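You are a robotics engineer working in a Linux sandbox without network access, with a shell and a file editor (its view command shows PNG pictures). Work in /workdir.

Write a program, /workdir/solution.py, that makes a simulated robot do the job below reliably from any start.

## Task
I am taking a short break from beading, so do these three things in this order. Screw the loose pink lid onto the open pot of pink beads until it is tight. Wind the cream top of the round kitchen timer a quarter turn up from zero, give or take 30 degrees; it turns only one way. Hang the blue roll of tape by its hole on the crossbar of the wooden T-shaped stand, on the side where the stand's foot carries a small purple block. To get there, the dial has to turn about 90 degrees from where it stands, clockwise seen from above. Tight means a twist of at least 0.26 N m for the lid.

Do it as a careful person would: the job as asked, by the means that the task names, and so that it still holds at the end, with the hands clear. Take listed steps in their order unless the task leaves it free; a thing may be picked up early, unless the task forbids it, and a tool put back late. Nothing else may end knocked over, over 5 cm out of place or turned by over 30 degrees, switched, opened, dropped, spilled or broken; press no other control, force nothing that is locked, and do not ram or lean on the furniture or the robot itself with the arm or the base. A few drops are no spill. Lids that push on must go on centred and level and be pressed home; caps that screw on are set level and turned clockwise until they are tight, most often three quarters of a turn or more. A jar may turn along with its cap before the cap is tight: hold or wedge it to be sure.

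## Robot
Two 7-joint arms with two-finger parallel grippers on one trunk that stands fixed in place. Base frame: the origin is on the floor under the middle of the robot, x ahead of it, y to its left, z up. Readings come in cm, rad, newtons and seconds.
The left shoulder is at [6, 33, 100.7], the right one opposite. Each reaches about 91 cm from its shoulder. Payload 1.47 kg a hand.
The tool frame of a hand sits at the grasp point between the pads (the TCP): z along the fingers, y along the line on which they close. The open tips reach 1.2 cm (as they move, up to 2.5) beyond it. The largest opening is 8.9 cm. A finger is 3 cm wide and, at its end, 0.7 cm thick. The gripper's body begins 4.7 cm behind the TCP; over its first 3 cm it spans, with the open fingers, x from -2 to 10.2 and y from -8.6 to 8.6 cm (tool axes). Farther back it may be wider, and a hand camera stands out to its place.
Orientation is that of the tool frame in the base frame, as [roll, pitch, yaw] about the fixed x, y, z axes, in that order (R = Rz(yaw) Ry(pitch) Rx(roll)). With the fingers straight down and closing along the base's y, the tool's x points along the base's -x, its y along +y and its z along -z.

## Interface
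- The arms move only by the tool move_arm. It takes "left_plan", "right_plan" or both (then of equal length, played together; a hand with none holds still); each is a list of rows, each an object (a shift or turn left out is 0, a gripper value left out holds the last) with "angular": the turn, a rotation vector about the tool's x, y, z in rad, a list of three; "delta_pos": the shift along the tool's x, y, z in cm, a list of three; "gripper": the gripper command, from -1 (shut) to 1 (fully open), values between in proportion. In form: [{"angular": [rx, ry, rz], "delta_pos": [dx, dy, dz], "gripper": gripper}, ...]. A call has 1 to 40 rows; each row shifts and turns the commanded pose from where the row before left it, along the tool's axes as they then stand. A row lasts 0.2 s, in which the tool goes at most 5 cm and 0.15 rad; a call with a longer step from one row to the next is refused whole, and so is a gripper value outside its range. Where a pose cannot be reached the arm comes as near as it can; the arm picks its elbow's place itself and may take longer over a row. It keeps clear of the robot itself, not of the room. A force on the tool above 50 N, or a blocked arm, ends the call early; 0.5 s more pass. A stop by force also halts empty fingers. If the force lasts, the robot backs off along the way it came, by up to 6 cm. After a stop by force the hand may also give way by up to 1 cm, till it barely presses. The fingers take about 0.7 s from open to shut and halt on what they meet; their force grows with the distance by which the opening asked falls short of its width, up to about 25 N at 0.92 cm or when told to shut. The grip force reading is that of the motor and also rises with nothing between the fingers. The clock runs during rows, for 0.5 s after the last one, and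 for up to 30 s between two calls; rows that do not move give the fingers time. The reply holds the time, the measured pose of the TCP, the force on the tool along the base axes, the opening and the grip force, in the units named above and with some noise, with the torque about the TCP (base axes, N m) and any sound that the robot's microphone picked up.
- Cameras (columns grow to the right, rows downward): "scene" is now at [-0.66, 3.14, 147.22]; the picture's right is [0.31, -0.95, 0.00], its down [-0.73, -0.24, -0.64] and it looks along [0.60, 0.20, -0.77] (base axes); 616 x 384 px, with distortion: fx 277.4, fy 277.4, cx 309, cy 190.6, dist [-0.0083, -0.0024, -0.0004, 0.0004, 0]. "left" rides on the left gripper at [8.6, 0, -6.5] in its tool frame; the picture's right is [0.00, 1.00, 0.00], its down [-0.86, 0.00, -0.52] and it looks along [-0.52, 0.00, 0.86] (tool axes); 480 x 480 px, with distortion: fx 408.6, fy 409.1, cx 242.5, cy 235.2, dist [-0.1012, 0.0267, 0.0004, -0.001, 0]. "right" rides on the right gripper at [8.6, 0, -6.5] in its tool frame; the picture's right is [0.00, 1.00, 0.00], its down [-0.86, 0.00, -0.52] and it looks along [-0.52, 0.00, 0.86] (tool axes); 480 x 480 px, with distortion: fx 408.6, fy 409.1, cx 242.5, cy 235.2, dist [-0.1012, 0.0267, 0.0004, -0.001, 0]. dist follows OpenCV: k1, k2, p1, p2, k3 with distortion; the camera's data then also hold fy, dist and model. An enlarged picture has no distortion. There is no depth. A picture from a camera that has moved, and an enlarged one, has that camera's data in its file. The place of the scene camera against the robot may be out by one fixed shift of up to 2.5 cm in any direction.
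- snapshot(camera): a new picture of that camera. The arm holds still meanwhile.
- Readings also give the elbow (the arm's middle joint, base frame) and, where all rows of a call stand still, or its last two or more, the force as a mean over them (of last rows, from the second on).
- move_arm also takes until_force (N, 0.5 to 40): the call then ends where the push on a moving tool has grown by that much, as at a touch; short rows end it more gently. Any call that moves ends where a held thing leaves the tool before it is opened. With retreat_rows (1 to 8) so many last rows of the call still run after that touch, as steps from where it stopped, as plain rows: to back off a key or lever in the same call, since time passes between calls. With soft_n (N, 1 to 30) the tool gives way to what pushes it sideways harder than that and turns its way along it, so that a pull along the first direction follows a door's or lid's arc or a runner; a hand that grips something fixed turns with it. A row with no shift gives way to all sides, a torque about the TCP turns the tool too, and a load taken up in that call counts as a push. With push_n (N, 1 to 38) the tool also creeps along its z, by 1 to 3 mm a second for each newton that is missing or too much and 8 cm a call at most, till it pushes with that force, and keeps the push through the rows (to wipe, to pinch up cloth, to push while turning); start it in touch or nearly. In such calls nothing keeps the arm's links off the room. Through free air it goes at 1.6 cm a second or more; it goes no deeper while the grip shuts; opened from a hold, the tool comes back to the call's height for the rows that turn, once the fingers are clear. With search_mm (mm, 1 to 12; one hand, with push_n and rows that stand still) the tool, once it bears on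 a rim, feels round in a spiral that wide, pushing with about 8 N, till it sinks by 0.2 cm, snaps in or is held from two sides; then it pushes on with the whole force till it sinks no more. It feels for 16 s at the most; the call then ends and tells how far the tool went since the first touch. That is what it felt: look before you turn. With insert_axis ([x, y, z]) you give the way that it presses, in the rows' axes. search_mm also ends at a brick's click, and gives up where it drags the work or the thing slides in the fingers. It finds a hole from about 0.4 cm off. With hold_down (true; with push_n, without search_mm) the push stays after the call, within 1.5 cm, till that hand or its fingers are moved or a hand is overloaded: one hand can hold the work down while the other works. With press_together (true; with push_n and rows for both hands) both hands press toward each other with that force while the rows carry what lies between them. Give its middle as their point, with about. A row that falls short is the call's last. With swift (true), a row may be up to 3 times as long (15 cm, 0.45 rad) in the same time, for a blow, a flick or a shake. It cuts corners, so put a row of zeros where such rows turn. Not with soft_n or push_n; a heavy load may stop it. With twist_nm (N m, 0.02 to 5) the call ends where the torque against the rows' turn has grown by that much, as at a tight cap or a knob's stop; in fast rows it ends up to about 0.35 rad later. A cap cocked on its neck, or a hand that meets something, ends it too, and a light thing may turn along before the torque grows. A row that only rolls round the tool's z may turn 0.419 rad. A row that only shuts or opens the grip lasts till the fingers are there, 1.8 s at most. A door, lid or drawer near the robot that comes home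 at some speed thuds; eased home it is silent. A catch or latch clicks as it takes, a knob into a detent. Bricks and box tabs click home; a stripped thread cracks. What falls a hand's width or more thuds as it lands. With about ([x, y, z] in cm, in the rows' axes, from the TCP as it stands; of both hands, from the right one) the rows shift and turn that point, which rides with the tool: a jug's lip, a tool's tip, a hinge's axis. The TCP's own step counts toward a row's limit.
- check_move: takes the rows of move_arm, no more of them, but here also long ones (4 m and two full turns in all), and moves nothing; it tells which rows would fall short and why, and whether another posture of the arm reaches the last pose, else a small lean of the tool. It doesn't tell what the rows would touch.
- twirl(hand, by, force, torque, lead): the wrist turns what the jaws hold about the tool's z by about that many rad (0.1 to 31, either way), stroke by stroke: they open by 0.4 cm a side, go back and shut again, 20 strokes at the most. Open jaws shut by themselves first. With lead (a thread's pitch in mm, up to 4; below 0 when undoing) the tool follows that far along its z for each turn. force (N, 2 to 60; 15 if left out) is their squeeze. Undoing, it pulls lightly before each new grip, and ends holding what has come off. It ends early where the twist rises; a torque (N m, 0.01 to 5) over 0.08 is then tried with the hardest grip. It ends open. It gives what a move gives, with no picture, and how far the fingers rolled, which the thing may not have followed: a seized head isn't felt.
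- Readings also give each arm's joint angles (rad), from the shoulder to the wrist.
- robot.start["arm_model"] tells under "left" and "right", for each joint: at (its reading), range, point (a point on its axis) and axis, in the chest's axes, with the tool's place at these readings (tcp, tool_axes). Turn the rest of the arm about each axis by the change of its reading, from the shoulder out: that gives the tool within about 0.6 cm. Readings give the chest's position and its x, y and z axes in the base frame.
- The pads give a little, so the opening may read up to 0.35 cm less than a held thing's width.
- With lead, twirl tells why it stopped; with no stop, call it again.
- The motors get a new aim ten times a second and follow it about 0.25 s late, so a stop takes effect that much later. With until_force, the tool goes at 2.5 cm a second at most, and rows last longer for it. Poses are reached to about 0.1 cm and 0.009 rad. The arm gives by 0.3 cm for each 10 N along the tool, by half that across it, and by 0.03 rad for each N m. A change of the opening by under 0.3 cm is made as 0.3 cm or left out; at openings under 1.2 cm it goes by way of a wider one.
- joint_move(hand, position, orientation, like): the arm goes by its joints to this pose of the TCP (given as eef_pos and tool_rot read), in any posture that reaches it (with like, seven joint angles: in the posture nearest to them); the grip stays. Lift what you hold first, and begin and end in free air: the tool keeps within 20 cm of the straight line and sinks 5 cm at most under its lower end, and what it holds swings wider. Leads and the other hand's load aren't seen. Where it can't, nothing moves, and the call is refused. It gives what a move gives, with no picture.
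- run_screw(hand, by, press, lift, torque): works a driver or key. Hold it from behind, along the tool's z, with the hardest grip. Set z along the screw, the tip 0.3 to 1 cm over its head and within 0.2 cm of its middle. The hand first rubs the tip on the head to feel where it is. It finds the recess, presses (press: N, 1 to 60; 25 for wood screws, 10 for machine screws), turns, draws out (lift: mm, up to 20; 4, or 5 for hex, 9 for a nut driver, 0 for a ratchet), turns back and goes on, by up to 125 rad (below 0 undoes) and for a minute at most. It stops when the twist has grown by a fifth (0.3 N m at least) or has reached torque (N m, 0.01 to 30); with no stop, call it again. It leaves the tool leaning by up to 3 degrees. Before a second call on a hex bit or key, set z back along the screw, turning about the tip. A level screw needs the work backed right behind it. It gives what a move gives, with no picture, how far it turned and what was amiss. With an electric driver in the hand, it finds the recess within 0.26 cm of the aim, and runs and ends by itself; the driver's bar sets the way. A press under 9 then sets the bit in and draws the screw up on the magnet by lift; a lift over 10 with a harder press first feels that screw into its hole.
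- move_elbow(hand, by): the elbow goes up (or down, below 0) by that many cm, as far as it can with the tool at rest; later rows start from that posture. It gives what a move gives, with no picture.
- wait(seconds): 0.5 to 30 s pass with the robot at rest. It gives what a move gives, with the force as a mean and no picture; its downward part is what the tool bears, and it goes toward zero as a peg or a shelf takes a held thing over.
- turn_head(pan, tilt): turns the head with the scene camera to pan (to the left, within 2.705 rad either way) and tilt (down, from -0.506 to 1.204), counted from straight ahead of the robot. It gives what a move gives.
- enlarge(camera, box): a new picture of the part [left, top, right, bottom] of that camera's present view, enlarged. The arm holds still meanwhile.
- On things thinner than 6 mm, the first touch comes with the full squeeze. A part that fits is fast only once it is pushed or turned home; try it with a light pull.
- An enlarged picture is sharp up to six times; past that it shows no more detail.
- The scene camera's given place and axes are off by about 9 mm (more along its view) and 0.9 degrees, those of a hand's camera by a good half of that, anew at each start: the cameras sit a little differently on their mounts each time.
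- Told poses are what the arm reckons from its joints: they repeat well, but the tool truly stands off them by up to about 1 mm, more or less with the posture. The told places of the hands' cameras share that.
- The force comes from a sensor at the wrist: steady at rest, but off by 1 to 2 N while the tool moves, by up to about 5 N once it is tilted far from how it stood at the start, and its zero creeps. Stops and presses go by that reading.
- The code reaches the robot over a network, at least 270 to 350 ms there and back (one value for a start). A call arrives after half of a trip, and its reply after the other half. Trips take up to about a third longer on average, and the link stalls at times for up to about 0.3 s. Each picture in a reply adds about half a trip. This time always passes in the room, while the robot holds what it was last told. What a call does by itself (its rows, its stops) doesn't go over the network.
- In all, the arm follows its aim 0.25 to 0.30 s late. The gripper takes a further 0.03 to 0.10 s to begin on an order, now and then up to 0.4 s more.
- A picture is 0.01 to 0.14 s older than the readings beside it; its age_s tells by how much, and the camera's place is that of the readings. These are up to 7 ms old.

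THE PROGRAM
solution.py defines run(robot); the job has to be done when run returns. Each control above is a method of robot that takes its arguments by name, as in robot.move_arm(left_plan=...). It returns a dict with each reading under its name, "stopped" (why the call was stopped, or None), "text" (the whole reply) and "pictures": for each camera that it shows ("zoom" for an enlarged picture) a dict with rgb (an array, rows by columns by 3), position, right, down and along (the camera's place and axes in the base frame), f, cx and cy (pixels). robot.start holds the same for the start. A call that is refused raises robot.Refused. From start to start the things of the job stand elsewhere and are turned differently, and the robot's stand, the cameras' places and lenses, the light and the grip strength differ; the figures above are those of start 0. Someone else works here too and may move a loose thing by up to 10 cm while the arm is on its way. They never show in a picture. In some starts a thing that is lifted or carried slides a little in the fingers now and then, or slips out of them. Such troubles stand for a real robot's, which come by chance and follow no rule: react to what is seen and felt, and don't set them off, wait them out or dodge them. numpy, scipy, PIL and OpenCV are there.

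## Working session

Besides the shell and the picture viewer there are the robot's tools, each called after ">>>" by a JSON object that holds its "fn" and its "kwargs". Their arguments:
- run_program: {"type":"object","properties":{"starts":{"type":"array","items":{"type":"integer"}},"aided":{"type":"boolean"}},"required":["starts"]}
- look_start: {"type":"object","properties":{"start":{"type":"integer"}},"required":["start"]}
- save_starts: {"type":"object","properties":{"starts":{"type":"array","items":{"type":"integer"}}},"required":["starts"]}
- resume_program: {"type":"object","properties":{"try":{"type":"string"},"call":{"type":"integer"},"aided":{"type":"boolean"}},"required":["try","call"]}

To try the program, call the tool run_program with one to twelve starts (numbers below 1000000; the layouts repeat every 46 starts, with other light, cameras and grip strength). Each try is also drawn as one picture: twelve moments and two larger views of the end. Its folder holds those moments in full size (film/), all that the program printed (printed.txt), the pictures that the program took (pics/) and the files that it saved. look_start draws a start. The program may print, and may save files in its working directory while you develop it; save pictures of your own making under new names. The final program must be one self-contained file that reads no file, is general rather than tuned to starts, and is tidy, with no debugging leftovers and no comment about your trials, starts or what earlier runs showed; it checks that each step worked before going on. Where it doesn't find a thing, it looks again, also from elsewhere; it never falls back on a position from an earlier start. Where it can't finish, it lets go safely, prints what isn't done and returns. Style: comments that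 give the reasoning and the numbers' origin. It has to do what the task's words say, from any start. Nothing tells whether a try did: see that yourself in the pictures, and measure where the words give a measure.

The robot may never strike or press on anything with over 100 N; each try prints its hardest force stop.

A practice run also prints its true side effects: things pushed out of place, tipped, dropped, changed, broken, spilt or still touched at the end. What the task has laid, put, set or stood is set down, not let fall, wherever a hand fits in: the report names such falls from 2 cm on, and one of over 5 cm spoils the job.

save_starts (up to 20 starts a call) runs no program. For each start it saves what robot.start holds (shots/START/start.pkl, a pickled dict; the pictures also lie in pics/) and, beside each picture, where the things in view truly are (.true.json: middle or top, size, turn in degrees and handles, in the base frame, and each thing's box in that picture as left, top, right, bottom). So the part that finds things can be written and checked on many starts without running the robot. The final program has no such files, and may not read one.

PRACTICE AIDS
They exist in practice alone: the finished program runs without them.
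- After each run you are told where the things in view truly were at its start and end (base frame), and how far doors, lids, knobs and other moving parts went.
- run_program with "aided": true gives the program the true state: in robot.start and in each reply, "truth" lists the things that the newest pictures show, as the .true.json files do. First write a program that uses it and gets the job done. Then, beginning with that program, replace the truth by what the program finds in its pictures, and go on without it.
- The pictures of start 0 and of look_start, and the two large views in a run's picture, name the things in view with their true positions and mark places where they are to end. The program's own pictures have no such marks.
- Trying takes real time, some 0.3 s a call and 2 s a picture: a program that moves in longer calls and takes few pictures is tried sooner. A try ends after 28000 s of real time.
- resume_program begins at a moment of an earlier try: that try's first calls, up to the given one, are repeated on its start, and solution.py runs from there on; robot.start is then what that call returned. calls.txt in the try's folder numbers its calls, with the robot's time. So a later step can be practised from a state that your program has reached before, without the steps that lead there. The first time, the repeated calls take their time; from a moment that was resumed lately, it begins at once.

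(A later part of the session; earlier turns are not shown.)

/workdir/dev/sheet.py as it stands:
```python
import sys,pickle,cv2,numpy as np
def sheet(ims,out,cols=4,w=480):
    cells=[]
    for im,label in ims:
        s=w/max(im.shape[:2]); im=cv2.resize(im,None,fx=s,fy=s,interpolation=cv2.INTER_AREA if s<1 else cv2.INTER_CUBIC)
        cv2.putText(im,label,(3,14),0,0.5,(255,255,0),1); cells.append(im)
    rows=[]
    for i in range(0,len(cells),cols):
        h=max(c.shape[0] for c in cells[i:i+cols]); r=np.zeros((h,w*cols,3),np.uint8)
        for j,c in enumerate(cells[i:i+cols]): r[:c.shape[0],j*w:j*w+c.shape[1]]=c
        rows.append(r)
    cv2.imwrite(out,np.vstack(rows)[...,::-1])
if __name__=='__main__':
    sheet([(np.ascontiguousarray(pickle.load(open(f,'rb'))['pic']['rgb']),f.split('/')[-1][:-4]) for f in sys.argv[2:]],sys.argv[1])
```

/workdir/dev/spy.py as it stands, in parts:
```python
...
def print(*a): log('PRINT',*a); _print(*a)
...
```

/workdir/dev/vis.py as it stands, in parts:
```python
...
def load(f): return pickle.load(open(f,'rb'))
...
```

View /tmp/s.png

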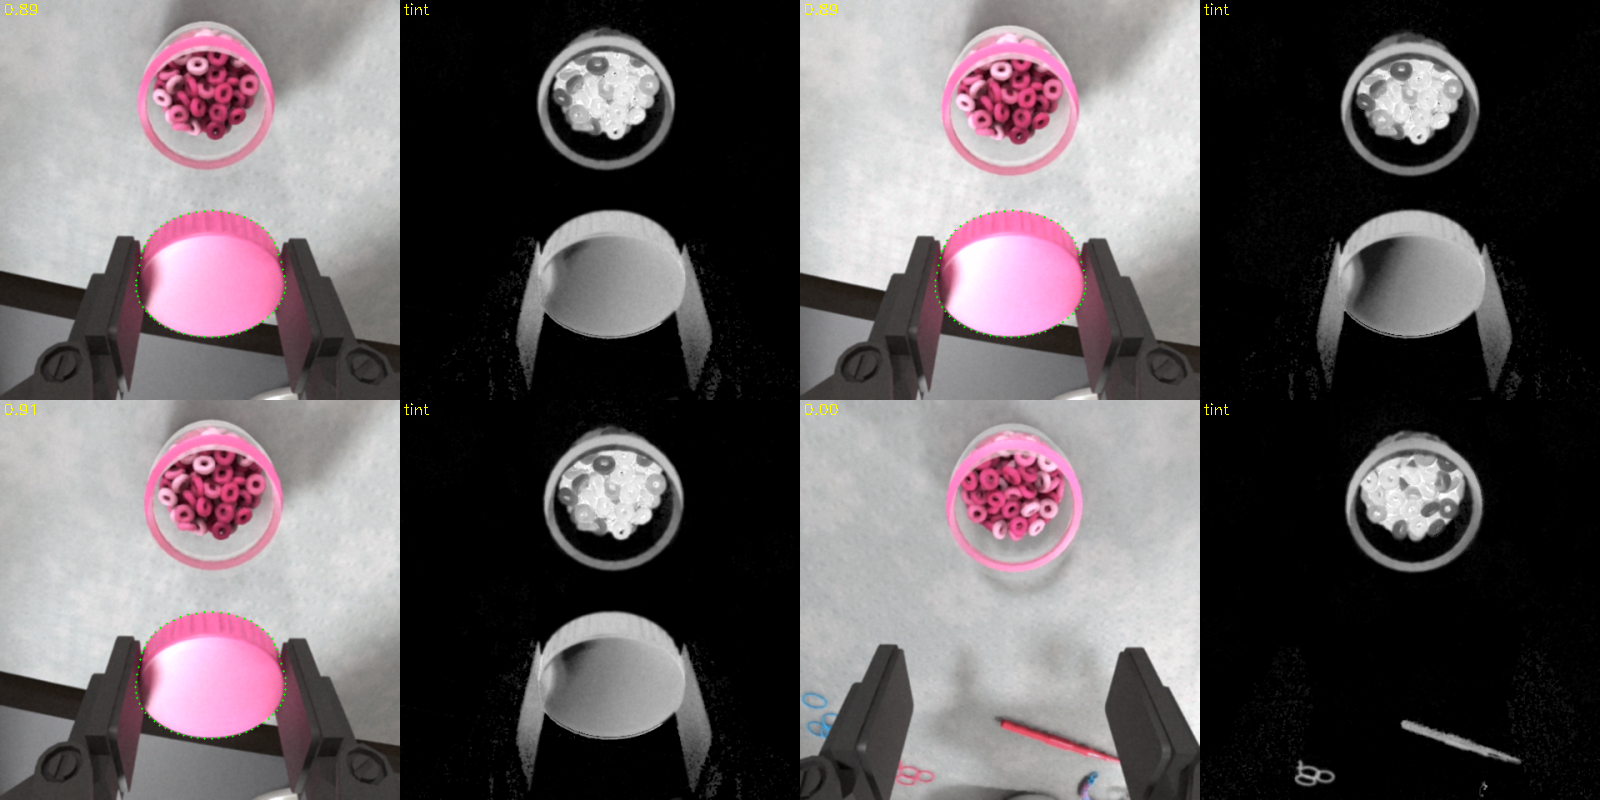

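>>> {"fn": "run_program", "kwargs": {"starts": [2,4,5,6,8,9,10,11,12,13,14,15], "aided": true}}

```text
start 2: the program ran to its end; ended at 365 s after 201 calls; force stops 0; side effects: none; picture: runs/025_start2/film.png
truly, at the start (base frame, cm): pink bead pot middle [37.5, -14.1, 78.0], turned -94.0 degrees; dial middle [68.7, -19.5, 79.8], turned to 0.0 degrees (shut 0.0, open 355.0); masking tape middle [37.9, 28.6, 76.2], turned -170.0 degrees; stand's bar top [52.4, 10.3, 92.8], turned 135.0 degrees; bracelet stand middle [56.0, 6.8, 85.1], turned 135.0 degrees; loom base middle [52.8, 7.6, 76.8], turned 135.0 degrees; lid middle [55.0, 29.5, 77.8], turned -90.0 degrees; C-clip middle [54.7, 22.9, 75.1], turned -27.0 degrees; C-clip middle [56.3, 20.5, 75.1], turned -46.0 degrees; clip tub middle [55.0, 29.5, 76.5], turned -90.0 degrees; C-clip middle [58.2, 23.3, 75.1], turned 91.0 degrees; C-clip middle [59.8, 21.2, 75.1], turned -78.0 degrees; loose blue loom band middle [51.5, -30.0, 75.1]; loose blue loom band middle [49.4, -32.1, 75.1]; loose blue loom band middle [51.8, -31.9, 75.2]; loose blue loom band middle [53.1, -32.9, 75.1]
truly, at the end (base frame, cm): pink bead pot middle [38.1, -14.2, 78.0], turned -113.0 degrees; dial middle [68.6, -19.6, 79.8], turned to 93.0 degrees (shut 0.0, open 355.0); masking tape middle [52.1, 10.6, 89.0], turned -150.0 degrees; stand's bar top [52.4, 10.3, 92.8], turned 135.0 degrees
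truly, parts that move: dial turns from 0 (shut) to 355 (open) degrees: 0 at the start, 0 to 99.5 on the way, 93 at the end; kitchen scale tare button slides from 0 (shut) to 2 (open) mm: -0 at the start, -0 to -0 on the way, -0 at the end; tool drawer slides from 0 (shut) to 280 (open) mm: 0 at the start, 0 to 0 on the way, 0 at the end; band drawer slides from 0 (shut) to 280 (open) mm: 0 at the start, 0 to 0 on the way, 0 at the end
All is done.

start 4: the program ran to its end; ended at 387 s after 210 calls; force stops 0; side effects: none; picture: runs/025_start4/film.png
truly, at the start (base frame, cm): pink bead pot middle [65.4, -32.9, 78.0], turned 115.0 degrees; dial middle [67.4, -6.2, 79.8], turned to 0.0 degrees (shut 0.0, open 355.0); masking tape middle [60.8, 35.7, 76.2], turned 17.0 degrees; stand's bar top [73.7, 14.0, 92.8], turned -149.0 degrees; lid middle [58.0, -25.0, 75.6], turned -90.0 degrees; kitchen timer middle [67.4, -6.2, 76.7], turned 43.0 degrees
truly, at the end (base frame, cm): dial middle [67.1, -6.4, 79.8], turned to 99.6 degrees (shut 0.0, open 355.0); masking tape middle [72.9, 13.5, 89.0], turned -66.0 degrees; stand's bar top [73.7, 14.0, 92.8], turned -149.0 degrees
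truly, parts that move: dial turns from 0 (shut) to 355 (open) degrees: 0 at the start, 0 to 107 on the way, 99.6 at the end; tool drawer slides from 0 (shut) to 280 (open) mm: 0 at the start, 0 to 0 on the way, 0 at the end; band drawer slides from 0 (shut) to 280 (open) mm: 0 at the start, 0 to 0 on the way, 0 at the end; band box lid turns from 0 (shut) to 115 (open) degrees: 115 at the start, 115 to 115 on the way, 115 at the end; kitchen scale tare button slides from 0 (shut) to 2 (open) mm: -0 at the start, -0 to -0 on the way, -0 at the end
All is done.

start 5: the program ran to its end; ended at 41 s after 37 calls; force stops 0; side effects: none; picture: runs/025_start5/film.png
truly, at the start (base frame, cm): pink bead pot middle [57.1, -2.0, 78.0], turned 99.0 degrees; dial middle [65.1, -32.4, 79.8], turned to 0.0 degrees (shut 0.0, open 355.0); masking tape middle [61.3, 33.2, 76.2], turned -2.0 degrees; stand's bar top [70.3, 18.5, 92.8], turned 58.0 degrees; lid middle [58.0, -30.0, 75.6], turned -90.0 degrees
truly, at the end (base frame, cm): pink bead pot middle [57.1, -2.0, 78.0], turned 99.0 degrees; dial middle [65.1, -32.4, 79.8], turned to 0.0 degrees (shut 0.0, open 355.0); masking tape middle [61.3, 33.2, 76.2], turned -2.0 degrees; stand's bar top [70.3, 18.5, 92.8], turned 58.0 degrees
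truly, parts that move: dial turns from 0 (shut) to 355 (open) degrees: 0 at the start, 0 to 0 on the way, 0 at the end
While trying to find the things: found no way to work on the lid.
While trying to find the things: found no way to work on the lid.
While trying to find the things: found no way to work on the lid.
While trying to find the things: found no way to work on the lid.
While trying to find the things: found no way to work on the lid.
Not done: find the things, screw the lid tight, put the pot back, wind the timer, hang up the tape.

start 6: the program ran to its end; ended at 370 s after 207 calls; force stops 0; side effects: none; picture: runs/025_start6/film.png
truly, at the start (base frame, cm): pink bead pot middle [77.8, -30.8, 78.0], turned 106.0 degrees; dial middle [58.3, -10.7, 79.8], turned to 0.0 degrees (shut 0.0, open 355.0); masking tape middle [53.1, 29.0, 76.2], turned 91.0 degrees; stand's bar top [74.2, 15.6, 92.8], turned 173.0 degrees; kitchen timer middle [58.3, -10.7, 76.7], turned -169.0 degrees
truly, at the end (base frame, cm): pink bead pot middle [77.9, -30.8, 78.0], turned 91.0 degrees; dial middle [58.1, -10.7, 79.8], turned to 82.3 degrees (shut 0.0, open 355.0); masking tape middle [73.7, 15.7, 89.0], turned 97.0 degrees; stand's bar top [74.2, 15.6, 92.8], turned 173.0 degrees
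truly, parts that move: dial turns from 0 (shut) to 355 (open) degrees: 0 at the start, 0 to 91.6 on the way, 82.3 at the end; tool drawer slides from 0 (shut) to 280 (open) mm: 0 at the start, 0 to 0 on the way, 0 at the end; band drawer slides from 0 (shut) to 280 (open) mm: 0 at the start, 0 to 0 on the way, 0 at the end; band box lid turns from 0 (shut) to 115 (open) degrees: 115 at the start, 115 to 115 on the way, 115 at the end
All is done.

start 8: the program ran to its end; ended at 41 s after 37 calls; force stops 0; side effects: none; picture: runs/025_start8/film.png
truly, at the start (base frame, cm): pink bead pot middle [54.7, -32.9, 78.0], turned -160.0 degrees; dial middle [67.8, -26.3, 79.8], turned to 0.0 degrees (shut 0.0, open 355.0); masking tape middle [59.6, 44.5, 76.2], turned -146.0 degrees; stand's bar top [58.6, 11.5, 92.8], turned -168.0 degrees; bracelet stand middle [63.5, 12.5, 85.1], turned -168.0 degrees; loom base middle [61.1, 10.3, 76.8], turned -168.0 degrees
truly, at the end (base frame, cm): pink bead pot middle [54.7, -32.9, 78.0], turned -160.0 degrees; dial middle [67.8, -26.3, 79.8], turned to 0.0 degrees (shut 0.0, open 355.0); masking tape middle [59.6, 44.5, 76.2], turned -146.0 degrees; stand's bar top [58.6, 11.5, 92.8], turned -168.0 degrees
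truly, parts that move: dial turns from 0 (shut) to 355 (open) degrees: 0 at the start, 0 to 0 on the way, 0 at the end
While trying to find the things: found no way to work on the lid.
While trying to find the things: found no way to work on the lid.
While trying to find the things: found no way to work on the lid.
While trying to find the things: found no way to work on the lid.
While trying to find the things: found no way to work on the lid.
Not done: find the things, screw the lid tight, put the pot back, wind the timer, hang up the tape.

start 9: the program ran to its end; ended at 346 s after 205 calls; force stops 0; side effects: none; picture: runs/025_start9/film.png
truly, at the start (base frame, cm): pink bead pot middle [62.3, -23.2, 78.0], turned 136.0 degrees; dial middle [57.4, -5.7, 79.8], turned to 0.0 degrees (shut 0.0, open 355.0); masking tape middle [50.4, 37.1, 76.2], turned 60.0 degrees; stand's bar top [55.1, 14.0, 92.8], turned 120.0 degrees; bracelet stand middle [57.6, 9.7, 85.1], turned 120.0 degrees; loom base middle [54.8, 11.3, 76.8], turned 120.0 degrees; kitchen timer middle [57.4, -5.7, 76.7], turned -30.0 degrees; orange pony bead middle [74.4, -55.2, 75.7], turned -38.0 degrees; green pony bead middle [74.1, -54.1, 75.7], turned -58.0 degrees; purple pony bead middle [75.2, -52.3, 75.7], turned -66.0 degrees; white pony bead middle [77.2, -56.6, 75.7], turned -43.0 degrees; bead tray middle [76.0, -53.5, 75.5], turned -90.0 degrees; red pony bead middle [77.1, -53.8, 75.7], turned -79.0 degrees; blue pony bead middle [76.4, -50.8, 75.7], turned -52.0 degrees
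truly, at the end (base frame, cm): pink bead pot middle [62.6, -23.1, 78.0], turned 125.0 degrees; dial middle [57.3, -5.7, 79.8], turned to 94.2 degrees (shut 0.0, open 355.0); masking tape middle [54.9, 14.5, 89.0], turned 15.0 degrees; stand's bar top [55.1, 14.1, 92.8], turned 119.0 degrees
truly, parts that move: dial turns from 0 (shut) to 355 (open) degrees: 0 at the start, 0 to 101 on the way, 94.2 at the end; tool drawer slides from 0 (shut) to 280 (open) mm: 0 at the start, 0 to 0 on the way, 0 at the end; band drawer slides from 0 (shut) to 280 (open) mm: 0 at the start, 0 to 0 on the way, 0 at the end; kitchen scale tare button slides from 0 (shut) to 2 (open) mm: -0 at the start, -0 to -0 on the way, -0 at the end; band box lid turns from 0 (shut) to 115 (open) degrees: 115 at the start, 115 to 115 on the way, 115 at the end
All is done.

start 10: the program ran to its end; ended at 341 s after 182 calls; force stops 0; side effects: none; picture: runs/025_start10/film.png
truly, at the start (base frame, cm): pink bead pot middle [48.1, -4.1, 78.0], turned -180.0 degrees; dial middle [59.3, -10.9, 79.8], turned to 0.0 degrees (shut 0.0, open 355.0); masking tape middle [64.9, 24.3, 76.2], turned 55.0 degrees; stand's bar top [73.7, 4.9, 92.8], turned -9.0 degrees; bracelet stand middle [68.8, 5.7, 85.1], turned -9.0 degrees; kitchen timer middle [59.3, -10.9, 76.7], turned 75.0 degrees; lid middle [58.0, -30.0, 75.6], turned -90.0 degrees; loom base middle [71.9, 6.9, 76.8], turned -9.0 degrees
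truly, at the end (base frame, cm): pink bead pot middle [48.6, -3.5, 78.0], turned 163.0 degrees; dial middle [59.4, -11.0, 79.8], turned to 90.7 degrees (shut 0.0, open 355.0); masking tape middle [74.4, 4.9, 89.0], turned 57.0 degrees; stand's bar top [73.8, 5.0, 92.8], turned -8.0 degrees
truly, parts that move: dial turns from 0 (shut) to 355 (open) degrees: 0 at the start, 0 to 98.8 on the way, 90.7 at the end; tool drawer slides from 0 (shut) to 280 (open) mm: 0 at the start, 0 to 0 on the way, 0 at the end; band drawer slides from 0 (shut) to 280 (open) mm: 0 at the start, 0 to 0 on the way, 0 at the end
All is done.

start 11: the program ran to its end; ended at 357 s after 207 calls; force stops 0; side effects: none; picture: runs/025_start11/film.png
truly, at the start (base frame, cm): pink bead pot middle [63.5, -38.8, 78.0], turned -52.0 degrees; dial middle [59.4, -15.8, 79.8], turned to 0.0 degrees (shut 0.0, open 355.0); masking tape middle [60.7, 32.2, 76.2], turned -5.0 degrees; stand's bar top [77.8, 18.7, 92.8], turned 100.0 degrees
truly, at the end (base frame, cm): pink bead pot middle [64.2, -38.9, 78.0], turned -68.0 degrees; dial middle [59.6, -15.9, 79.8], turned to 86.7 degrees (shut 0.0, open 355.0); masking tape middle [77.6, 19.6, 89.0], turned 25.0 degrees; stand's bar top [77.8, 18.7, 92.8], turned 101.0 degrees
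truly, parts that move: dial turns from 0 (shut) to 355 (open) degrees: 0 at the start, 0 to 96.2 on the way, 86.7 at the end; tool drawer slides from 0 (shut) to 280 (open) mm: 0 at the start, 0 to 0 on the way, 0 at the end; band drawer slides from 0 (shut) to 280 (open) mm: 0 at the start, 0 to 0 on the way, 0 at the end
All is done.

start 12: the program ran to its end; ended at 297 s after 173 calls; force stops 0; side effects: none; picture: runs/025_start12/film.png
truly, at the start (base frame, cm): pink bead pot middle [53.8, -4.1, 78.0], turned 89.0 degrees; dial middle [58.1, -16.8, 79.8], turned to 0.0 degrees (shut 0.0, open 355.0); masking tape middle [56.2, 44.4, 76.2], turned 150.0 degrees; stand's bar top [78.4, 14.8, 92.8], turned -34.0 degrees; bracelet stand middle [74.3, 17.6, 85.1], turned -34.0 degrees; kitchen timer middle [58.1, -16.8, 76.7], turned -136.0 degrees; lid middle [53.0, -30.0, 75.6], turned -90.0 degrees; loom base middle [77.6, 17.4, 76.8], turned -34.0 degrees
truly, at the end (base frame, cm): pink bead pot middle [54.0, -4.2, 78.0], turned 77.0 degrees; dial middle [57.9, -16.9, 79.8], turned to 93.7 degrees (shut 0.0, open 355.0); masking tape middle [78.8, 14.5, 89.1], turned 84.0 degrees; stand's bar top [78.4, 14.8, 92.8], turned -34.0 degrees
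truly, parts that move: dial turns from 0 (shut) to 355 (open) degrees: 0 at the start, 0 to 100.2 on the way, 93.7 at the end; tool drawer slides from 0 (shut) to 280 (open) mm: 0 at the start, 0 to 0 on the way, 0 at the end; kitchen scale tare button slides from 0 (shut) to 2 (open) mm: -0 at the start, -0 to -0 on the way, -0 at the end; band drawer slides from 0 (shut) to 280 (open) mm: 0 at the start, 0 to 0 on the way, 0 at the end
All is done.

start 13: the program ran to its end; ended at 458 s after 269 calls; force stops 0; side effects: none; picture: runs/025_start13/film.png
truly, at the start (base frame, cm): pink bead pot middle [66.0, -11.5, 78.0], turned -101.0 degrees; dial middle [81.9, -33.8, 79.8], turned to 0.0 degrees (shut 0.0, open 355.0); masking tape middle [56.8, 23.4, 76.2], turned 65.0 degrees; stand's bar top [79.5, 8.8, 92.8], turned 4.0 degrees; lid middle [63.0, -30.0, 75.6], turned -90.0 degrees
truly, at the end (base frame, cm): pink bead pot middle [66.5, -10.8, 78.0], turned -123.0 degrees; dial middle [81.9, -33.7, 79.8], turned to 83.5 degrees (shut 0.0, open 355.0); masking tape middle [80.1, 8.9, 89.0], turned 67.0 degrees; stand's bar top [79.5, 8.8, 92.8], turned 4.0 degrees
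truly, parts that move: dial turns from 0 (shut) to 355 (open) degrees: 0 at the start, 0 to 96.7 on the way, 83.5 at the end; tool drawer slides from 0 (shut) to 280 (open) mm: 0 at the start, 0 to 0 on the way, 0 at the end; band drawer slides from 0 (shut) to 280 (open) mm: 0 at the start, 0 to 0 on the way, 0 at the end
While trying to hang up the tape: the fingers shut at 0.0 cm, not on the tape.
All is done.

start 14: the program ran to its end; ended at 306 s after 201 calls; force stops 0; side effects: none; picture: runs/025_start14/film.png
truly, at the start (base frame, cm): pink bead pot middle [53.2, -11.6, 78.0], turned -41.0 degrees; dial middle [75.6, 12.9, 79.8], turned to 0.0 degrees (shut 0.0, open 355.0); masking tape middle [45.5, 16.5, 76.2], turned 8.0 degrees; stand's bar top [58.9, 17.6, 92.8], turned 86.0 degrees; bracelet stand middle [58.6, 12.6, 85.1], turned 86.0 degrees; lid middle [53.0, -25.0, 75.6], turned -90.0 degrees; loom base middle [57.1, 15.5, 76.8], turned 86.0 degrees; loose blue loom band middle [69.4, -17.2, 75.1]; loose blue loom band middle [69.9, -21.0, 75.1]; loose blue loom band middle [71.5, -15.0, 75.1]; loose blue loom band middle [71.8, -16.9, 75.2]; loose blue loom band middle [71.7, -21.1, 75.1]; loose blue loom band middle [72.5, -18.8, 75.1]; loose blue loom band middle [73.1, -17.9, 75.1]; kitchen timer middle [75.6, 12.9, 76.7], turned 71.0 degrees; tool drawer middle [59.2, -23.0, 65.1], slid to 0.0 (shut 0.0, open 28.0)
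truly, at the end (base frame, cm): pink bead pot middle [53.1, -11.2, 78.0], turned -59.0 degrees; dial middle [75.5, 12.8, 79.8], turned to 93.3 degrees (shut 0.0, open 355.0); masking tape middle [58.8, 17.3, 88.9], turned 0.0 degrees; stand's bar top [58.9, 17.6, 92.8], turned 86.0 degrees
truly, parts that move: dial turns from 0 (shut) to 355 (open) degrees: 0 at the start, 0 to 100.3 on the way, 93.3 at the end; tool drawer slides from 0 (shut) to 280 (open) mm: 0 at the start, 0 to 0 on the way, 0 at the end; band drawer slides from 0 (shut) to 280 (open) mm: 0 at the start, 0 to 0 on the way, 0 at the end; kitchen scale tare button slides from 0 (shut) to 2 (open) mm: -0 at the start, -0 to -0 on the way, -0 at the end
All is done.

start 15: the program ran to its end; ended at 455 s after 290 calls; force stops 0; side effects: none; picture: runs/025_start15/film.png
truly, at the start (base frame, cm): pink bead pot middle [65.7, -23.5, 78.0], turned 149.0 degrees; dial middle [65.5, 6.5, 79.8], turned to 0.0 degrees (shut 0.0, open 355.0); masking tape middle [48.1, 25.1, 76.2], turned 21.0 degrees; kitchen timer middle [65.5, 6.5, 76.7], turned -72.0 degrees; bracelet stand middle [75.8, 21.9, 85.1], turned 95.0 degrees; loom base middle [73.9, 24.6, 76.8], turned 95.0 degrees
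truly, at the end (base frame, cm): pink bead pot middle [66.1, -23.3, 78.0], turned 135.0 degrees; dial middle [65.6, 6.3, 79.8], turned to 73.5 degrees (shut 0.0, open 355.0); masking tape middle [94.6, 48.0, 80.6], turned -144.0 degrees; stand's bar top [75.8, 26.8, 92.8], turned 92.0 degrees
truly, parts that move: dial turns from 0 (shut) to 355 (open) degrees: 0 at the start, 0 to 96.8 on the way, 73.5 at the end; tool drawer slides from 0 (shut) to 280 (open) mm: 0 at the start, 0 to 0 on the way, 0 at the end; band drawer slides from 0 (shut) to 280 (open) mm: 0 at the start, 0 to 0 on the way, 0 at the end; band box lid turns from 0 (shut) to 115 (open) degrees: 115 at the start, 115 to 115 on the way, 115 at the end
While trying to hang up the tape: the fingers shut at 0.0 cm, not on the tape.
While trying to hang up the tape: it slipped from the fingers.
While trying to hang up the tape: it slipped from the fingers.
While trying to hang up the tape: it slipped from the fingers.
While trying to hang up the tape: can't find the tape.
Not done: hang up the tape.
```

```bash
cd /workdir; sed -n '/wind the timer/,$p' runs/025_start15/log.txt | grep -vE "scene (stand|closed|timer|pot)"; echo; sed -n '/wind the timer/,$p' runs/025_start13/log.txt | grep -vE "scene (stand|closed|timer|pot)"; for n in 2 4 6 9 10 11 12 13 14 15; do echo "--- $n"; grep -E "SEARCH|held|hangs.*True|WRONG|POT MOVED|stop " runs/025_start$n/log.txt | grep -v "until_force" | cut -c1-130; done
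```

```text
 230 == wind the timer True {'pink bead pot': 135.0, 'kitchen timer': -72.0} 0.0
 235 hangs 151 False 0.00 [ 5.39 27.41  1.2 ]
 235   see 156 scene tape 0.88 [-0.08 -0.01] moved 0.0 
 250   see 161 left stand 0.81 [-0.17  0.1 ] moved 0.2 yaw -1
 252 tape plan 6.2
 268   see 165 left tape 0.99 [-0.12 -0.07] moved 0.1 
 274 PRINT While trying to hang up the tape: the fingers shut at 0.0 cm, not on the tape.
 278 hangs 172 False 0.00 [ 2.76 18.91  1.2 ]
 278   see 177 scene tape 0.04 [-9.79 -0.65] moved 2.7 
 278   see 178 scene tape 0.78 [-0.06  0.02] moved 0.8 
 289   see 182 left stand 0.82 [-0.25  0.11] moved 0.3 yaw -1
 292 tape plan 5.8
 304   see 185 left tape 0.82 [-0.09 -0.11] moved 0.1 
 310 grasp left tape 2.08 22.6
 313   stop move_arm stopped in row 11 (left hand): the held thing left the tool; the comma {}
 313 PRINT While trying to hang up the tape: it slipped from the fingers.
 317 hangs 193 False 0.00 [ 2.98 11.49  1.2 ]
 317   see 198 scene tape 0.63 [-0.1   0.08] moved 0.3 
 317   see 199 scene tape 0.05 [-11.1   -0.45] moved 1.4 
 317   see 200 scene tape 0.05 [-6.89 -8.65] moved 3.2 
 317   see 201 scene tape 0.06 [-5.56  8.11] moved 1.8 
 317   see 202 scene tape 0.04 [ 0.34 -9.64] moved 4.3 
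 331   see 206 left stand 0.82 [-0.16  0.08] moved 0.2 yaw -1
 334 tape plan 5.7
 345   see 209 left tape 0.87 [-0.06 -0.03] moved 0.1 
 352 grasp left tape 2.04 22.9
 354   stop move_arm stopped in row 10 (left hand): the held thing left the tool; the comma {}
 354 PRINT While trying to hang up the tape: it slipped from the fingers.
 357 hangs 216 False 0.00 [ 7.86 12.    1.2 ]
 357   see 221 scene tape 0.71 [-0.13  0.05] moved 0.1 
 357   see 222 scene tape 0.06 [-5.92  7.84] moved 0.9 
 357   see 223 scene tape 0.04 [-8.32 -5.18] moved 3.7 
 357   see 224 scene tape 0.04 [-8.99 -3.89] moved 3.1 
 357   see 225 scene tape 0.06 [-6.05  7.74] moved 4.8 
 370   see 229 left stand 0.81 [-0.14  0.07] moved 0.2 yaw -1
 372 tape plan 5.7
 383   see 232 left tape 0.79 [-0.13 -0.02] moved 0.1 
 391 grasp left tape 2.08 22.9
 395   stop move_arm stopped in row 16 (left hand): the held thing left the tool; the comma {}
 395 PRINT While trying to hang up the tape: it slipped from the fingers.
 399 hangs 241 False 0.00 [ 24.47 -20.87   5.6 ]
 399   see 246 scene tape 0.10 [0.64 4.38] moved 1.0 
 399   see 247 scene tape 0.08 [ 4.6  -3.06] moved 2.4 
 399   see 248 scene tape 0.10 [0.17 4.13] moved 3.9 
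 399   see 249 scene tape 0.07 [ 2.01 -4.44] moved 4.9 
 399   see 250 scene tape 0.10 [-29.43 -60.59] moved 1.0 
 410   see 254 right tape 0.11 [ -4.59 -36.47] moved 0.5 
 410   see 255 right tape 0.14 [  2.62 -42.75] moved 0.3 
 410   see 256 right tape 0.08 [  1.21 -26.45] moved 3.1 
 410   see 257 right tape 0.06 [-29.01 -66.17] moved 1.2 
 410   see 258 right tape 0.04 [-20.58 -71.15] moved 1.2 
 422   see 264 left tape 0.07 [ -8.09 -92.1 ] moved 4.5 
 422   see 265 left tape 0.07 [ -6.73 -91.37] moved 4.4 
 422   see 266 left tape 0.07 [ -8.38 -92.72] moved 1.8 
 422   see 267 left tape 0.04 [ -2.26 -99.82] moved 0.7 
 422   see 268 left tape 0.04 [  -3.99 -100.67] moved 3.5 
 435   see 274 right tape 0.12 [3.62 4.6 ] moved 4.6 
 435   see 275 right tape 0.12 [3.74 4.26] moved 1.4 
 435   see 276 right tape 0.12 [3.77 4.19] moved 5.4 
 435   see 277 right tape 0.10 [-2.06  5.23] moved 3.8 
 435   see 278 right tape 0.08 [-3.19 -1.43] moved 0.7 
 447   see 284 left tape 0.10 [ -5.57 -29.55] moved 1.7 
 447   see 285 left tape 0.13 [-28.85 -52.1 ] moved 0.3 
 447   see 286 left tape 0.09 [ -4.85 -29.02] moved 3.8 
 447   see 287 left tape 0.06 [-27.62 -59.  ] moved 2.2 
 447   see 288 left tape 0.10 [-19.34 -50.71] moved 1.5 
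 455 PRINT While trying to hang up the tape: can't find the tape.
 455 == hang up the tape False {'pink bead pot': 135.0, 'kitchen timer': -78.0} 73.9
 455 == clear the hands True {'pink bead pot': 135.0, 'kitchen timer': -78.0} 73.9
 455 PRINT Not done: hang up the tape.

 344 == wind the timer True {'pink bead pot': -123.0, 'kitchen timer': -48.0} 0.0
 348 hangs 208 False 0.03 [-16.66  16.08   1.2 ]
 348   see 217 scene tape 0.95 [-0.12 -0.03] moved 0.0 
 364   see 221 left stand 0.67 [-0.09  0.15] moved 0.2 yaw -0
 367 tape plan 10.7
 377   see 225 left tape 0.89 [-0.07  0.01] moved 0.1 
 384 PRINT While trying to hang up the tape: the fingers shut at 0.0 cm, not on the tape.
 390 hangs 233 False 0.03 [-11.82   9.04   1.2 ]
 390   see 242 scene tape 0.06 [-4.77  8.48] moved 1.9 
 390   see 243 scene tape 0.85 [-0.04  0.01] moved 0.2 
 407   see 247 left stand 0.68 [-0.09  0.12] moved 0.2 yaw -0
 410 tape plan 10.7
 422   see 252 left tape 1.00 [-0.06 -0.03] moved 0.1 
 429 grasp left tape 2.13 23.3
 436 held 257 tape 0.79 slid [-0.22 -0.07  0.05] tipped 0.8 err [-0.16 -0.14  0.03] tilt 89.6 true 90
 446   stop move_arm stopped in row 7 (left hand): the force on the tool changed by as much {'until_force': 2.5}
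 446   at left [79.28 12.34 85.45] {'until_force': 2.5}
 457 hangs 269 True 0.79 [ 5.69 -0.07 14.  ]
 457 == hang up the tape True {'pink bead pot': -123.0, 'kitchen timer': -48.0} 83.5
 457 == clear the hands True {'pink bead pot': -123.0, 'kitchen timer': -48.0} 83.5
 457 PRINT All is done.
--- 2
 110 held 74 lid 0.89 slid [-0.02 -0.15  0.  ] tipped 0.1 err [-0.02 -0.1  -0.06] tilt 0.4 true 0
 150 POT MOVED [ 42.5 -21.   75. ] home [ 38.04 -14.2   75.  ]
 264 POT MOVED [ 38.04 -14.2   75.  ] home [ 38.04 -14.2   75.  ]
 347 held 190 tape 0.71 slid [0.05 0.   0.04] tipped 0.3 err [0.04 0.09 0.  ] tilt 90.0 true 90
 364 hangs 201 True 0.51 [ 5.59  0.16 14.  ]
--- 4
 114 held 78 lid 1.00 slid [-0.14 -0.06  0.01] tipped 0.1 err [-0.18 -0.03 -0.01] tilt 0.6 true 1
 130   stop move_arm stopped in row 2 (right hand): it sank and bears again, or is held fro {'push_n': 6, 'search_mm': 5}
 130 SEARCH stopped in row 2 (right hand): it sank and bears again, or is held from two sides; the commanded pose is now the measu
 161 POT MOVED [ 60.  -33.5  75. ] home [ 65.5  -33.54  75.  ]
 278 POT MOVED [ 65.5  -33.54  75.  ] home [ 65.5  -33.54  75.  ]
 366 held 199 tape 0.79 slid [-0.01  0.04 -0.  ] tipped 0.2 err [-0.04 -0.    0.02] tilt 80.4 true 80
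 385 hangs 210 True 0.65 [ 5.69 -0.12 14.  ]
--- 6
 107 POT MOVED [ 52.5 -38.5  75. ] home [ 77.88 -30.93  75.  ]
 129 held 87 lid 0.95 slid [ 0.07 -0.06 -0.01] tipped 0.0 err [ 0.06 -0.14 -0.02] tilt 0.2 true 0
 261 POT MOVED [ 77.88 -30.93  75.  ] home [ 77.88 -30.93  75.  ]
 346 held 194 tape 0.76 slid [ 0.01  0.13 -0.02] tipped 0.3 err [0.08 0.01 0.03] tilt 89.8 true 90
 368 hangs 207 True 0.83 [ 5.61  0.17 14.  ]
--- 9
  93 held 70 lid 1.00 slid [ 0.01 -0.03 -0.  ] tipped 0.0 err [ 0.08  0.17 -0.03] tilt 0.2 true 0
 130 POT MOVED [ 60.  -23.5  75. ] home [ 62.67 -22.91  75.  ]
 249 POT MOVED [ 62.67 -22.91  75.  ] home [ 62.67 -22.91  75.  ]
 327 held 194 tape 0.74 slid [-0.22 -0.05 -0.15] tipped 0.4 err [-0.16  0.02 -0.17] tilt 90.0 true 90
 344 hangs 205 True 0.95 [ 5.45 -0.07 14.  ]
--- 10
 110 held 76 lid 0.95 slid [ 0.1   0.01 -0.  ] tipped 0.0 err [ 0.18 -0.07 -0.02] tilt 0.3 true 1
 135   stop move_arm stopped in row 2 (right hand): it sank and bears again, or is held fro {'push_n': 6, 'search_mm': 5}
 135 SEARCH stopped in row 2 (right hand): it sank and bears again, or is held from two sides; the commanded pose is now the measu
 320 held 171 tape 0.83 slid [-0.05 -0.06 -0.04] tipped 0.4 err [-0.09 -0.02 -0.09] tilt 89.6 true 91
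 339 hangs 182 True 0.72 [ 5.76 -0.07 14.  ]
--- 11
  95 held 72 lid 0.95 slid [ 0.03  0.05 -0.  ] tipped 0.0 err [0.11 0.07 0.03] tilt 0.1 true 0
 136 POT MOVED [ 60.  -33.5  75. ] home [ 64.14 -38.72  75.  ]
 253 POT MOVED [ 64.14 -38.72  75.  ] home [ 64.14 -38.72  75.  ]
 338 held 196 tape 0.74 slid [-0.01  0.   -0.12] tipped 0.2 err [-0.02 -0.08 -0.02] tilt 89.7 true 90
 356 hangs 207 True 0.64 [ 5.78 -0.06 14.  ]
--- 12
 104 held 73 lid 0.92 slid [-0.09  0.1  -0.01] tipped 0.1 err [-0.07  0.   -0.01] tilt 0.7 true 0
 274 held 161 tape 0.75 slid [ 0.02  0.04 -0.02] tipped 0.3 err [ 0.12 -0.05  0.05] tilt 89.5 true 91
 296 hangs 173 True 0.61 [ 5.42  0.02 14.1 ]
--- 13
 119 held 89 lid 0.97 slid [-0.06  0.24 -0.01] tipped 0.1 err [0.14 0.02 0.02] tilt 0.6 true 1
 134   stop move_arm stopped in row 2 (right hand): it sank and bears again, or is held fro {'push_n': 6, 'search_mm': 5}
 134 SEARCH stopped in row 2 (right hand): it sank and bears again, or is held from two sides; the commanded pose is now the measu
 166 POT MOVED [ 62.5 -11.   75. ] home [ 66.55 -10.93  75.  ]
 301 POT MOVED [ 66.55 -10.93  75.  ] home [ 66.55 -10.93  75.  ]
 436 held 257 tape 0.79 slid [-0.22 -0.07  0.05] tipped 0.8 err [-0.16 -0.14  0.03] tilt 89.6 true 90
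 457 hangs 269 True 0.79 [ 5.69 -0.07 14.  ]
--- 14
  98 held 84 lid 0.94 slid [-0.05  0.28 -0.01] tipped 0.1 err [ 0.08  0.17 -0.07] tilt 0.4 true 0
 288 held 190 tape 0.78 slid [-0.18 -0.23  0.13] tipped 0.7 err [-0.19 -0.09  0.19] tilt 80.6 true 81
 305 hangs 201 True 0.56 [ 4.73  0.04 13.9 ]
--- 15
  98 held 77 lid 0.88 slid [ 0.03  0.08 -0.  ] tipped 0.0 err [-0.03  0.13 -0.02] tilt 0.4 true 0
 313   stop move_arm stopped in row 11 (left hand): the held thing left the tool; the comma {}
 354   stop move_arm stopped in row 10 (left hand): the held thing left the tool; the comma {}
 395   stop move_arm stopped in row 16 (left hand): the held thing left the tool; the comma {}
```

View /workdir/runs/025_start15/film.png

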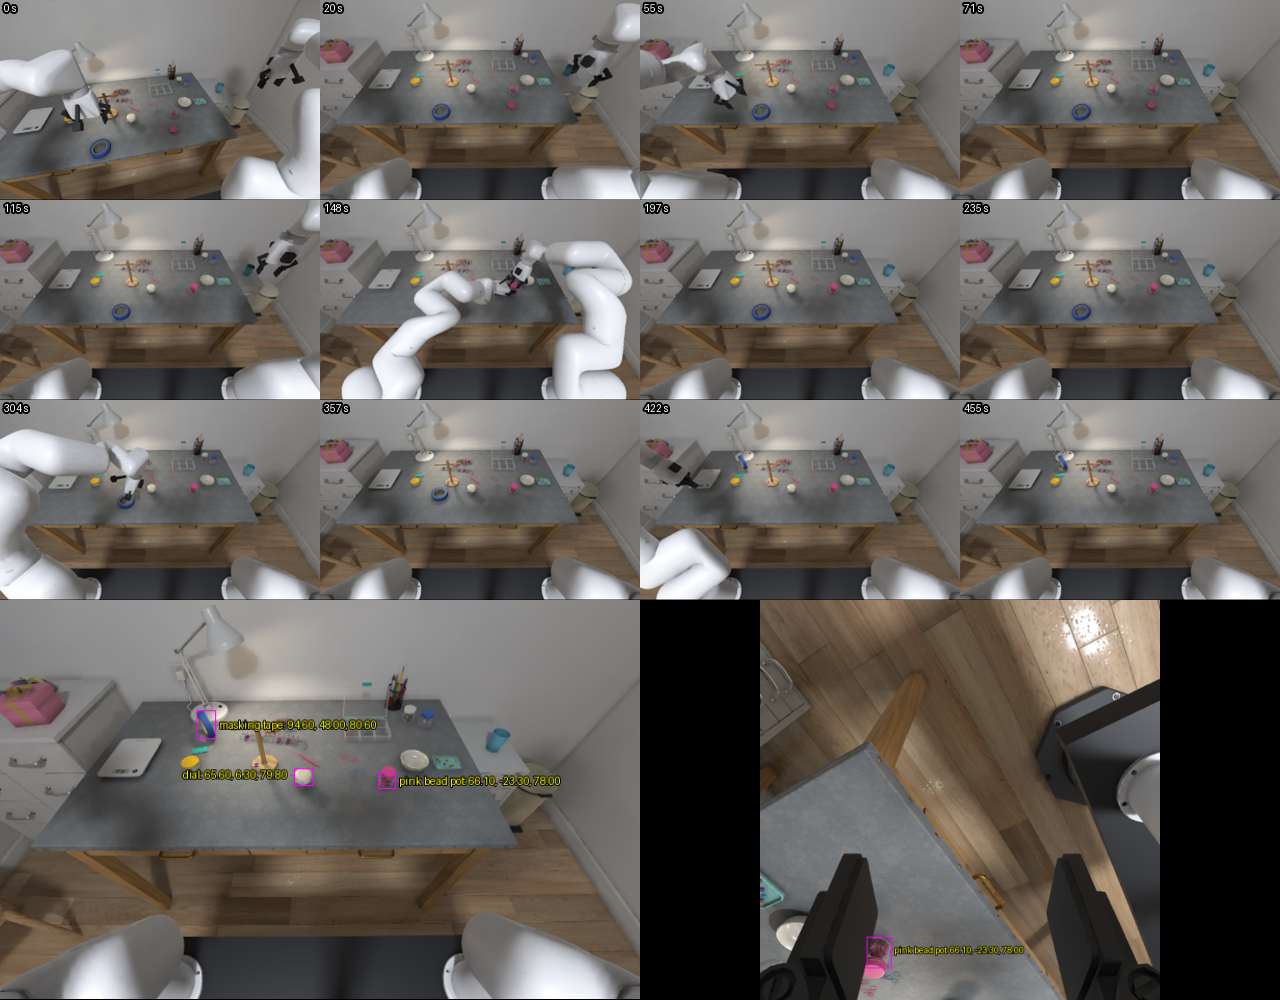

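```bash
cd /workdir && sed -n '186,192p;210,214p;233,238p' runs/025_start15/calls.txt | cut -c1-400; ls runs/025_start15 | head -5; ls runs/025_start15/film; python3 - <<'E'
exec(open('/workdir/dev/vis.py').read())
for f in ('p165_left','p185_left','p209_left','p232_left'):
    d=load(f'runs/025_start15/{f}.pkl'); print(f,d['tool'][:3].T.ravel(),d['truth']['masking tape'])
E
```

```text
186 305.5 s move_arm
187 308.7 s move_arm
188 310.2 s move_arm
189 313.2 s move_arm
190 315.0 s joint_move
191 317.0 s joint_move
192 317.3 s snapshot
210 347.0 s move_arm
211 350.2 s move_arm
212 351.7 s move_arm
213 354.3 s move_arm
214 356.6 s joint_move
233 384.8 s move_arm
234 388.1 s move_arm
235 389.1 s move_arm
236 390.6 s move_arm
237 394.8 s move_arm
238 396.9 s joint_move
calls.txt
film
film.png
log.txt
p007_scene.pkl
00_0s.png
01_20s.png
02_55s.png
03_71s.png
04_115s.png
05_148s.png
06_197s.png
07_235s.png
08_304s.png
09_357s.png
10_422s.png
11_455s.png
p165_left [-0.    0.93  0.37  1.    0.    0.    0.    0.37 -0.93 43.53 20.12 89.39] {'name': 'masking tape', 'centre': [48.1, 25.1, 76.2], 'size': [11.2, 11.2, 2.5], 'yaw': 21.0, 'tilt': 0, 'foot_top_z': [75.0, 77.5]}
p185_left [-0.    0.93  0.37  1.   -0.    0.    0.    0.37 -0.93 52.05 18.32 89.39] {'name': 'masking tape', 'centre': [56.6, 23.3, 76.2], 'size': [11.2, 11.2, 2.5], 'yaw': 20.0, 'tilt': 0, 'foot_top_z': [75.0, 77.5]}
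p209_left [-0.    0.93  0.37  1.   -0.    0.    0.    0.37 -0.93 59.39 19.25 89.38] {'name': 'masking tape', 'centre': [63.9, 24.1, 76.2], 'size': [11.2, 11.2, 2.5], 'yaw': 17.0, 'tilt': 0, 'foot_top_z': [75.0, 77.5]}
p232_left [ 0.01  0.93  0.37  1.   -0.01 -0.    0.    0.37 -0.93 58.49 23.94 89.42] {'name': 'masking tape', 'centre': [63.1, 28.9, 76.2], 'size': [11.2, 11.2, 2.5], 'yaw': 13.0, 'tilt': 0, 'foot_top_z': [75.0, 77.5]}
```

```bash
cd /workdir && for d in runs/024_start{0,1,3} runs/025_start{2,4,6,9,10,11,12,13,14,15}; do echo "$d $(grep -A1 'held.* lid' $d/log.txt | tr '\n' ' ' | sed -E 's/.*slid (\[[^]]*\]).*err (\[[^]]*\]).*pot ([0-9.]+) (\[[^]]*\]).*/slid \1 lid \2 pot \4/') $(grep 'calib right' $d/log.txt | cut -c18-) $(grep -c SEARCH $d/log.txt)"; done; grep -E "  at right" runs/025_start{4,10,13,9}/log.txt | cut -c1-120
```

```text
runs/024_start0 slid [-0.03 -0.05 -0.01] lid [-0.04  0.11  0.03] pot [-0.1   0.07] [-0.17  0.01  0.  ] [-0.06 -0.39 -0.59] [-0.11  0.2  -0.2 ] 0
runs/024_start1 slid [-0.06 -0.1  -0.01] lid [ 0.05 -0.11  0.04] pot [ 0.05 -0.07] [ 0.02 -0.02  0.  ] [ 0.25 -0.29  0.  ] [-0.15  0.34  0.42] 0
runs/024_start3 slid [ 0.07 -0.05 -0.01] lid [ 0.04  0.04 -0.05] pot [0.05 0.07] [0.04 0.1  0.  ] [ 0.01  0.54 -1.59] [-0.29  0.19 -0.35] 0
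runs/025_start2 slid [-0.02 -0.15  0.  ] lid [-0.02 -0.1  -0.06] pot [-0.02 -0.16] [-0.01 -0.08  0.  ] [-0.34  0.15  0.01] [-0.83  0.2  -0.71] 0
runs/025_start4 slid [-0.14 -0.06  0.01] lid [-0.18 -0.03 -0.01] pot [-0.13  0.01] [-0.09 -0.03  0.  ] [ 0.4   0.4  -0.36] [ 0.55  0.33 -0.33] 1
runs/025_start6 slid [ 0.07 -0.06 -0.01] lid [ 0.06 -0.14 -0.02] pot [ 0.02 -0.15] [ 0.08 -0.15  0.  ] [-0.46 -0.54  0.59] [-0.66  0.41  0.19] 0
runs/025_start9 slid [ 0.01 -0.03 -0.  ] lid [ 0.08  0.17 -0.03] pot [0.08 0.15] [0.09 0.12 0.  ] [-0.09 -0.22  0.23] [-0.3   0.17  0.31] 0
runs/025_start10 slid [ 0.1   0.01 -0.  ] lid [ 0.18 -0.07 -0.02] pot [ 0.2  -0.04] [ 0.12 -0.06  0.  ] [0.01 0.01 0.66] [ 0.01 -0.07 -0.28] 1
runs/025_start11 slid [ 0.03  0.05 -0.  ] lid [0.11 0.07 0.03] pot [0.1  0.04] [0.09 0.02 0.  ] [ 0.25  0.22 -1.  ] [ 0.06 -0.16  0.32] 0
runs/025_start12 slid [-0.09  0.1  -0.01] lid [-0.07  0.   -0.01] pot [-0.06  0.01] [-0.1  -0.01  0.  ] [-0.15 -0.26  0.5 ] [ 0.6  -0.07  0.29] 0
runs/025_start13 slid [-0.06  0.24 -0.01] lid [0.14 0.02 0.02] pot [0.14 0.02] [ 0.14 -0.    0.  ] [-0.47  0.09 -0.19] [-0.02 -0.1   0.1 ] 1
runs/025_start14 slid [-0.05  0.28 -0.01] lid [ 0.08  0.17 -0.07] pot [0.06 0.22] [0.03 0.17 0.  ] [0.22 0.2  0.75] [-0.26 -0.31  0.02] 0
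runs/025_start15 slid [ 0.03  0.08 -0.  ] lid [-0.03  0.13 -0.02] pot [-0.04  0.15] [-0.07  0.22  0.  ] [-0.02 -0.07 -0.16] [-0.13  0.01  0.08] 0
runs/025_start4/log.txt: 119   at right [ 65.39 -32.9   83.28] {'until_force': 3}
runs/025_start4/log.txt: 130   at right [ 65.29 -33.28  82.67] {'push_n': 6, 'search_mm': 5}
runs/025_start4/log.txt: 134   at right [ 65.53 -33.5   82.54] {'push_n': 14}
runs/025_start4/log.txt: 158   at right [ 60.03 -33.49  79.48] {'until_force': 3}
runs/025_start4/log.txt: 275   at right [ 65.51 -33.47  79.37] {'until_force': 3}
runs/025_start10/log.txt: 117   at right [48.27 -4.05 83.42] {'until_force': 3}
runs/025_start10/log.txt: 135   at right [48.22 -3.85 82.82] {'push_n': 6, 'search_mm': 5}
runs/025_start10/log.txt: 140   at right [48.69 -3.56 82.65] {'push_n': 14}
runs/025_start13/log.txt: 126   at right [ 66.09 -11.77  83.41] {'until_force': 3}
runs/025_start13/log.txt: 134   at right [ 66.16 -11.45  82.88] {'push_n': 6, 'search_mm': 5}
runs/025_start13/log.txt: 138   at right [ 66.35 -11.05  82.74] {'push_n': 14}
runs/025_start13/log.txt: 163   at right [ 62.53 -10.95  79.42] {'until_force': 3}
runs/025_start13/log.txt: 298   at right [ 66.59 -10.95  79.45] {'until_force': 3}
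runs/025_start9/log.txt: 100   at right [ 62.5  -23.05  82.81] {'until_force': 3}
runs/025_start9/log.txt: 105   at right [ 62.55 -23.28  82.65] {'push_n': 14}
runs/025_start9/log.txt: 127   at right [ 59.94 -23.49  79.39] {'until_force': 3}
runs/025_start9/log.txt: 246   at right [ 62.7  -22.92  79.45] {'until_force': 3}
```

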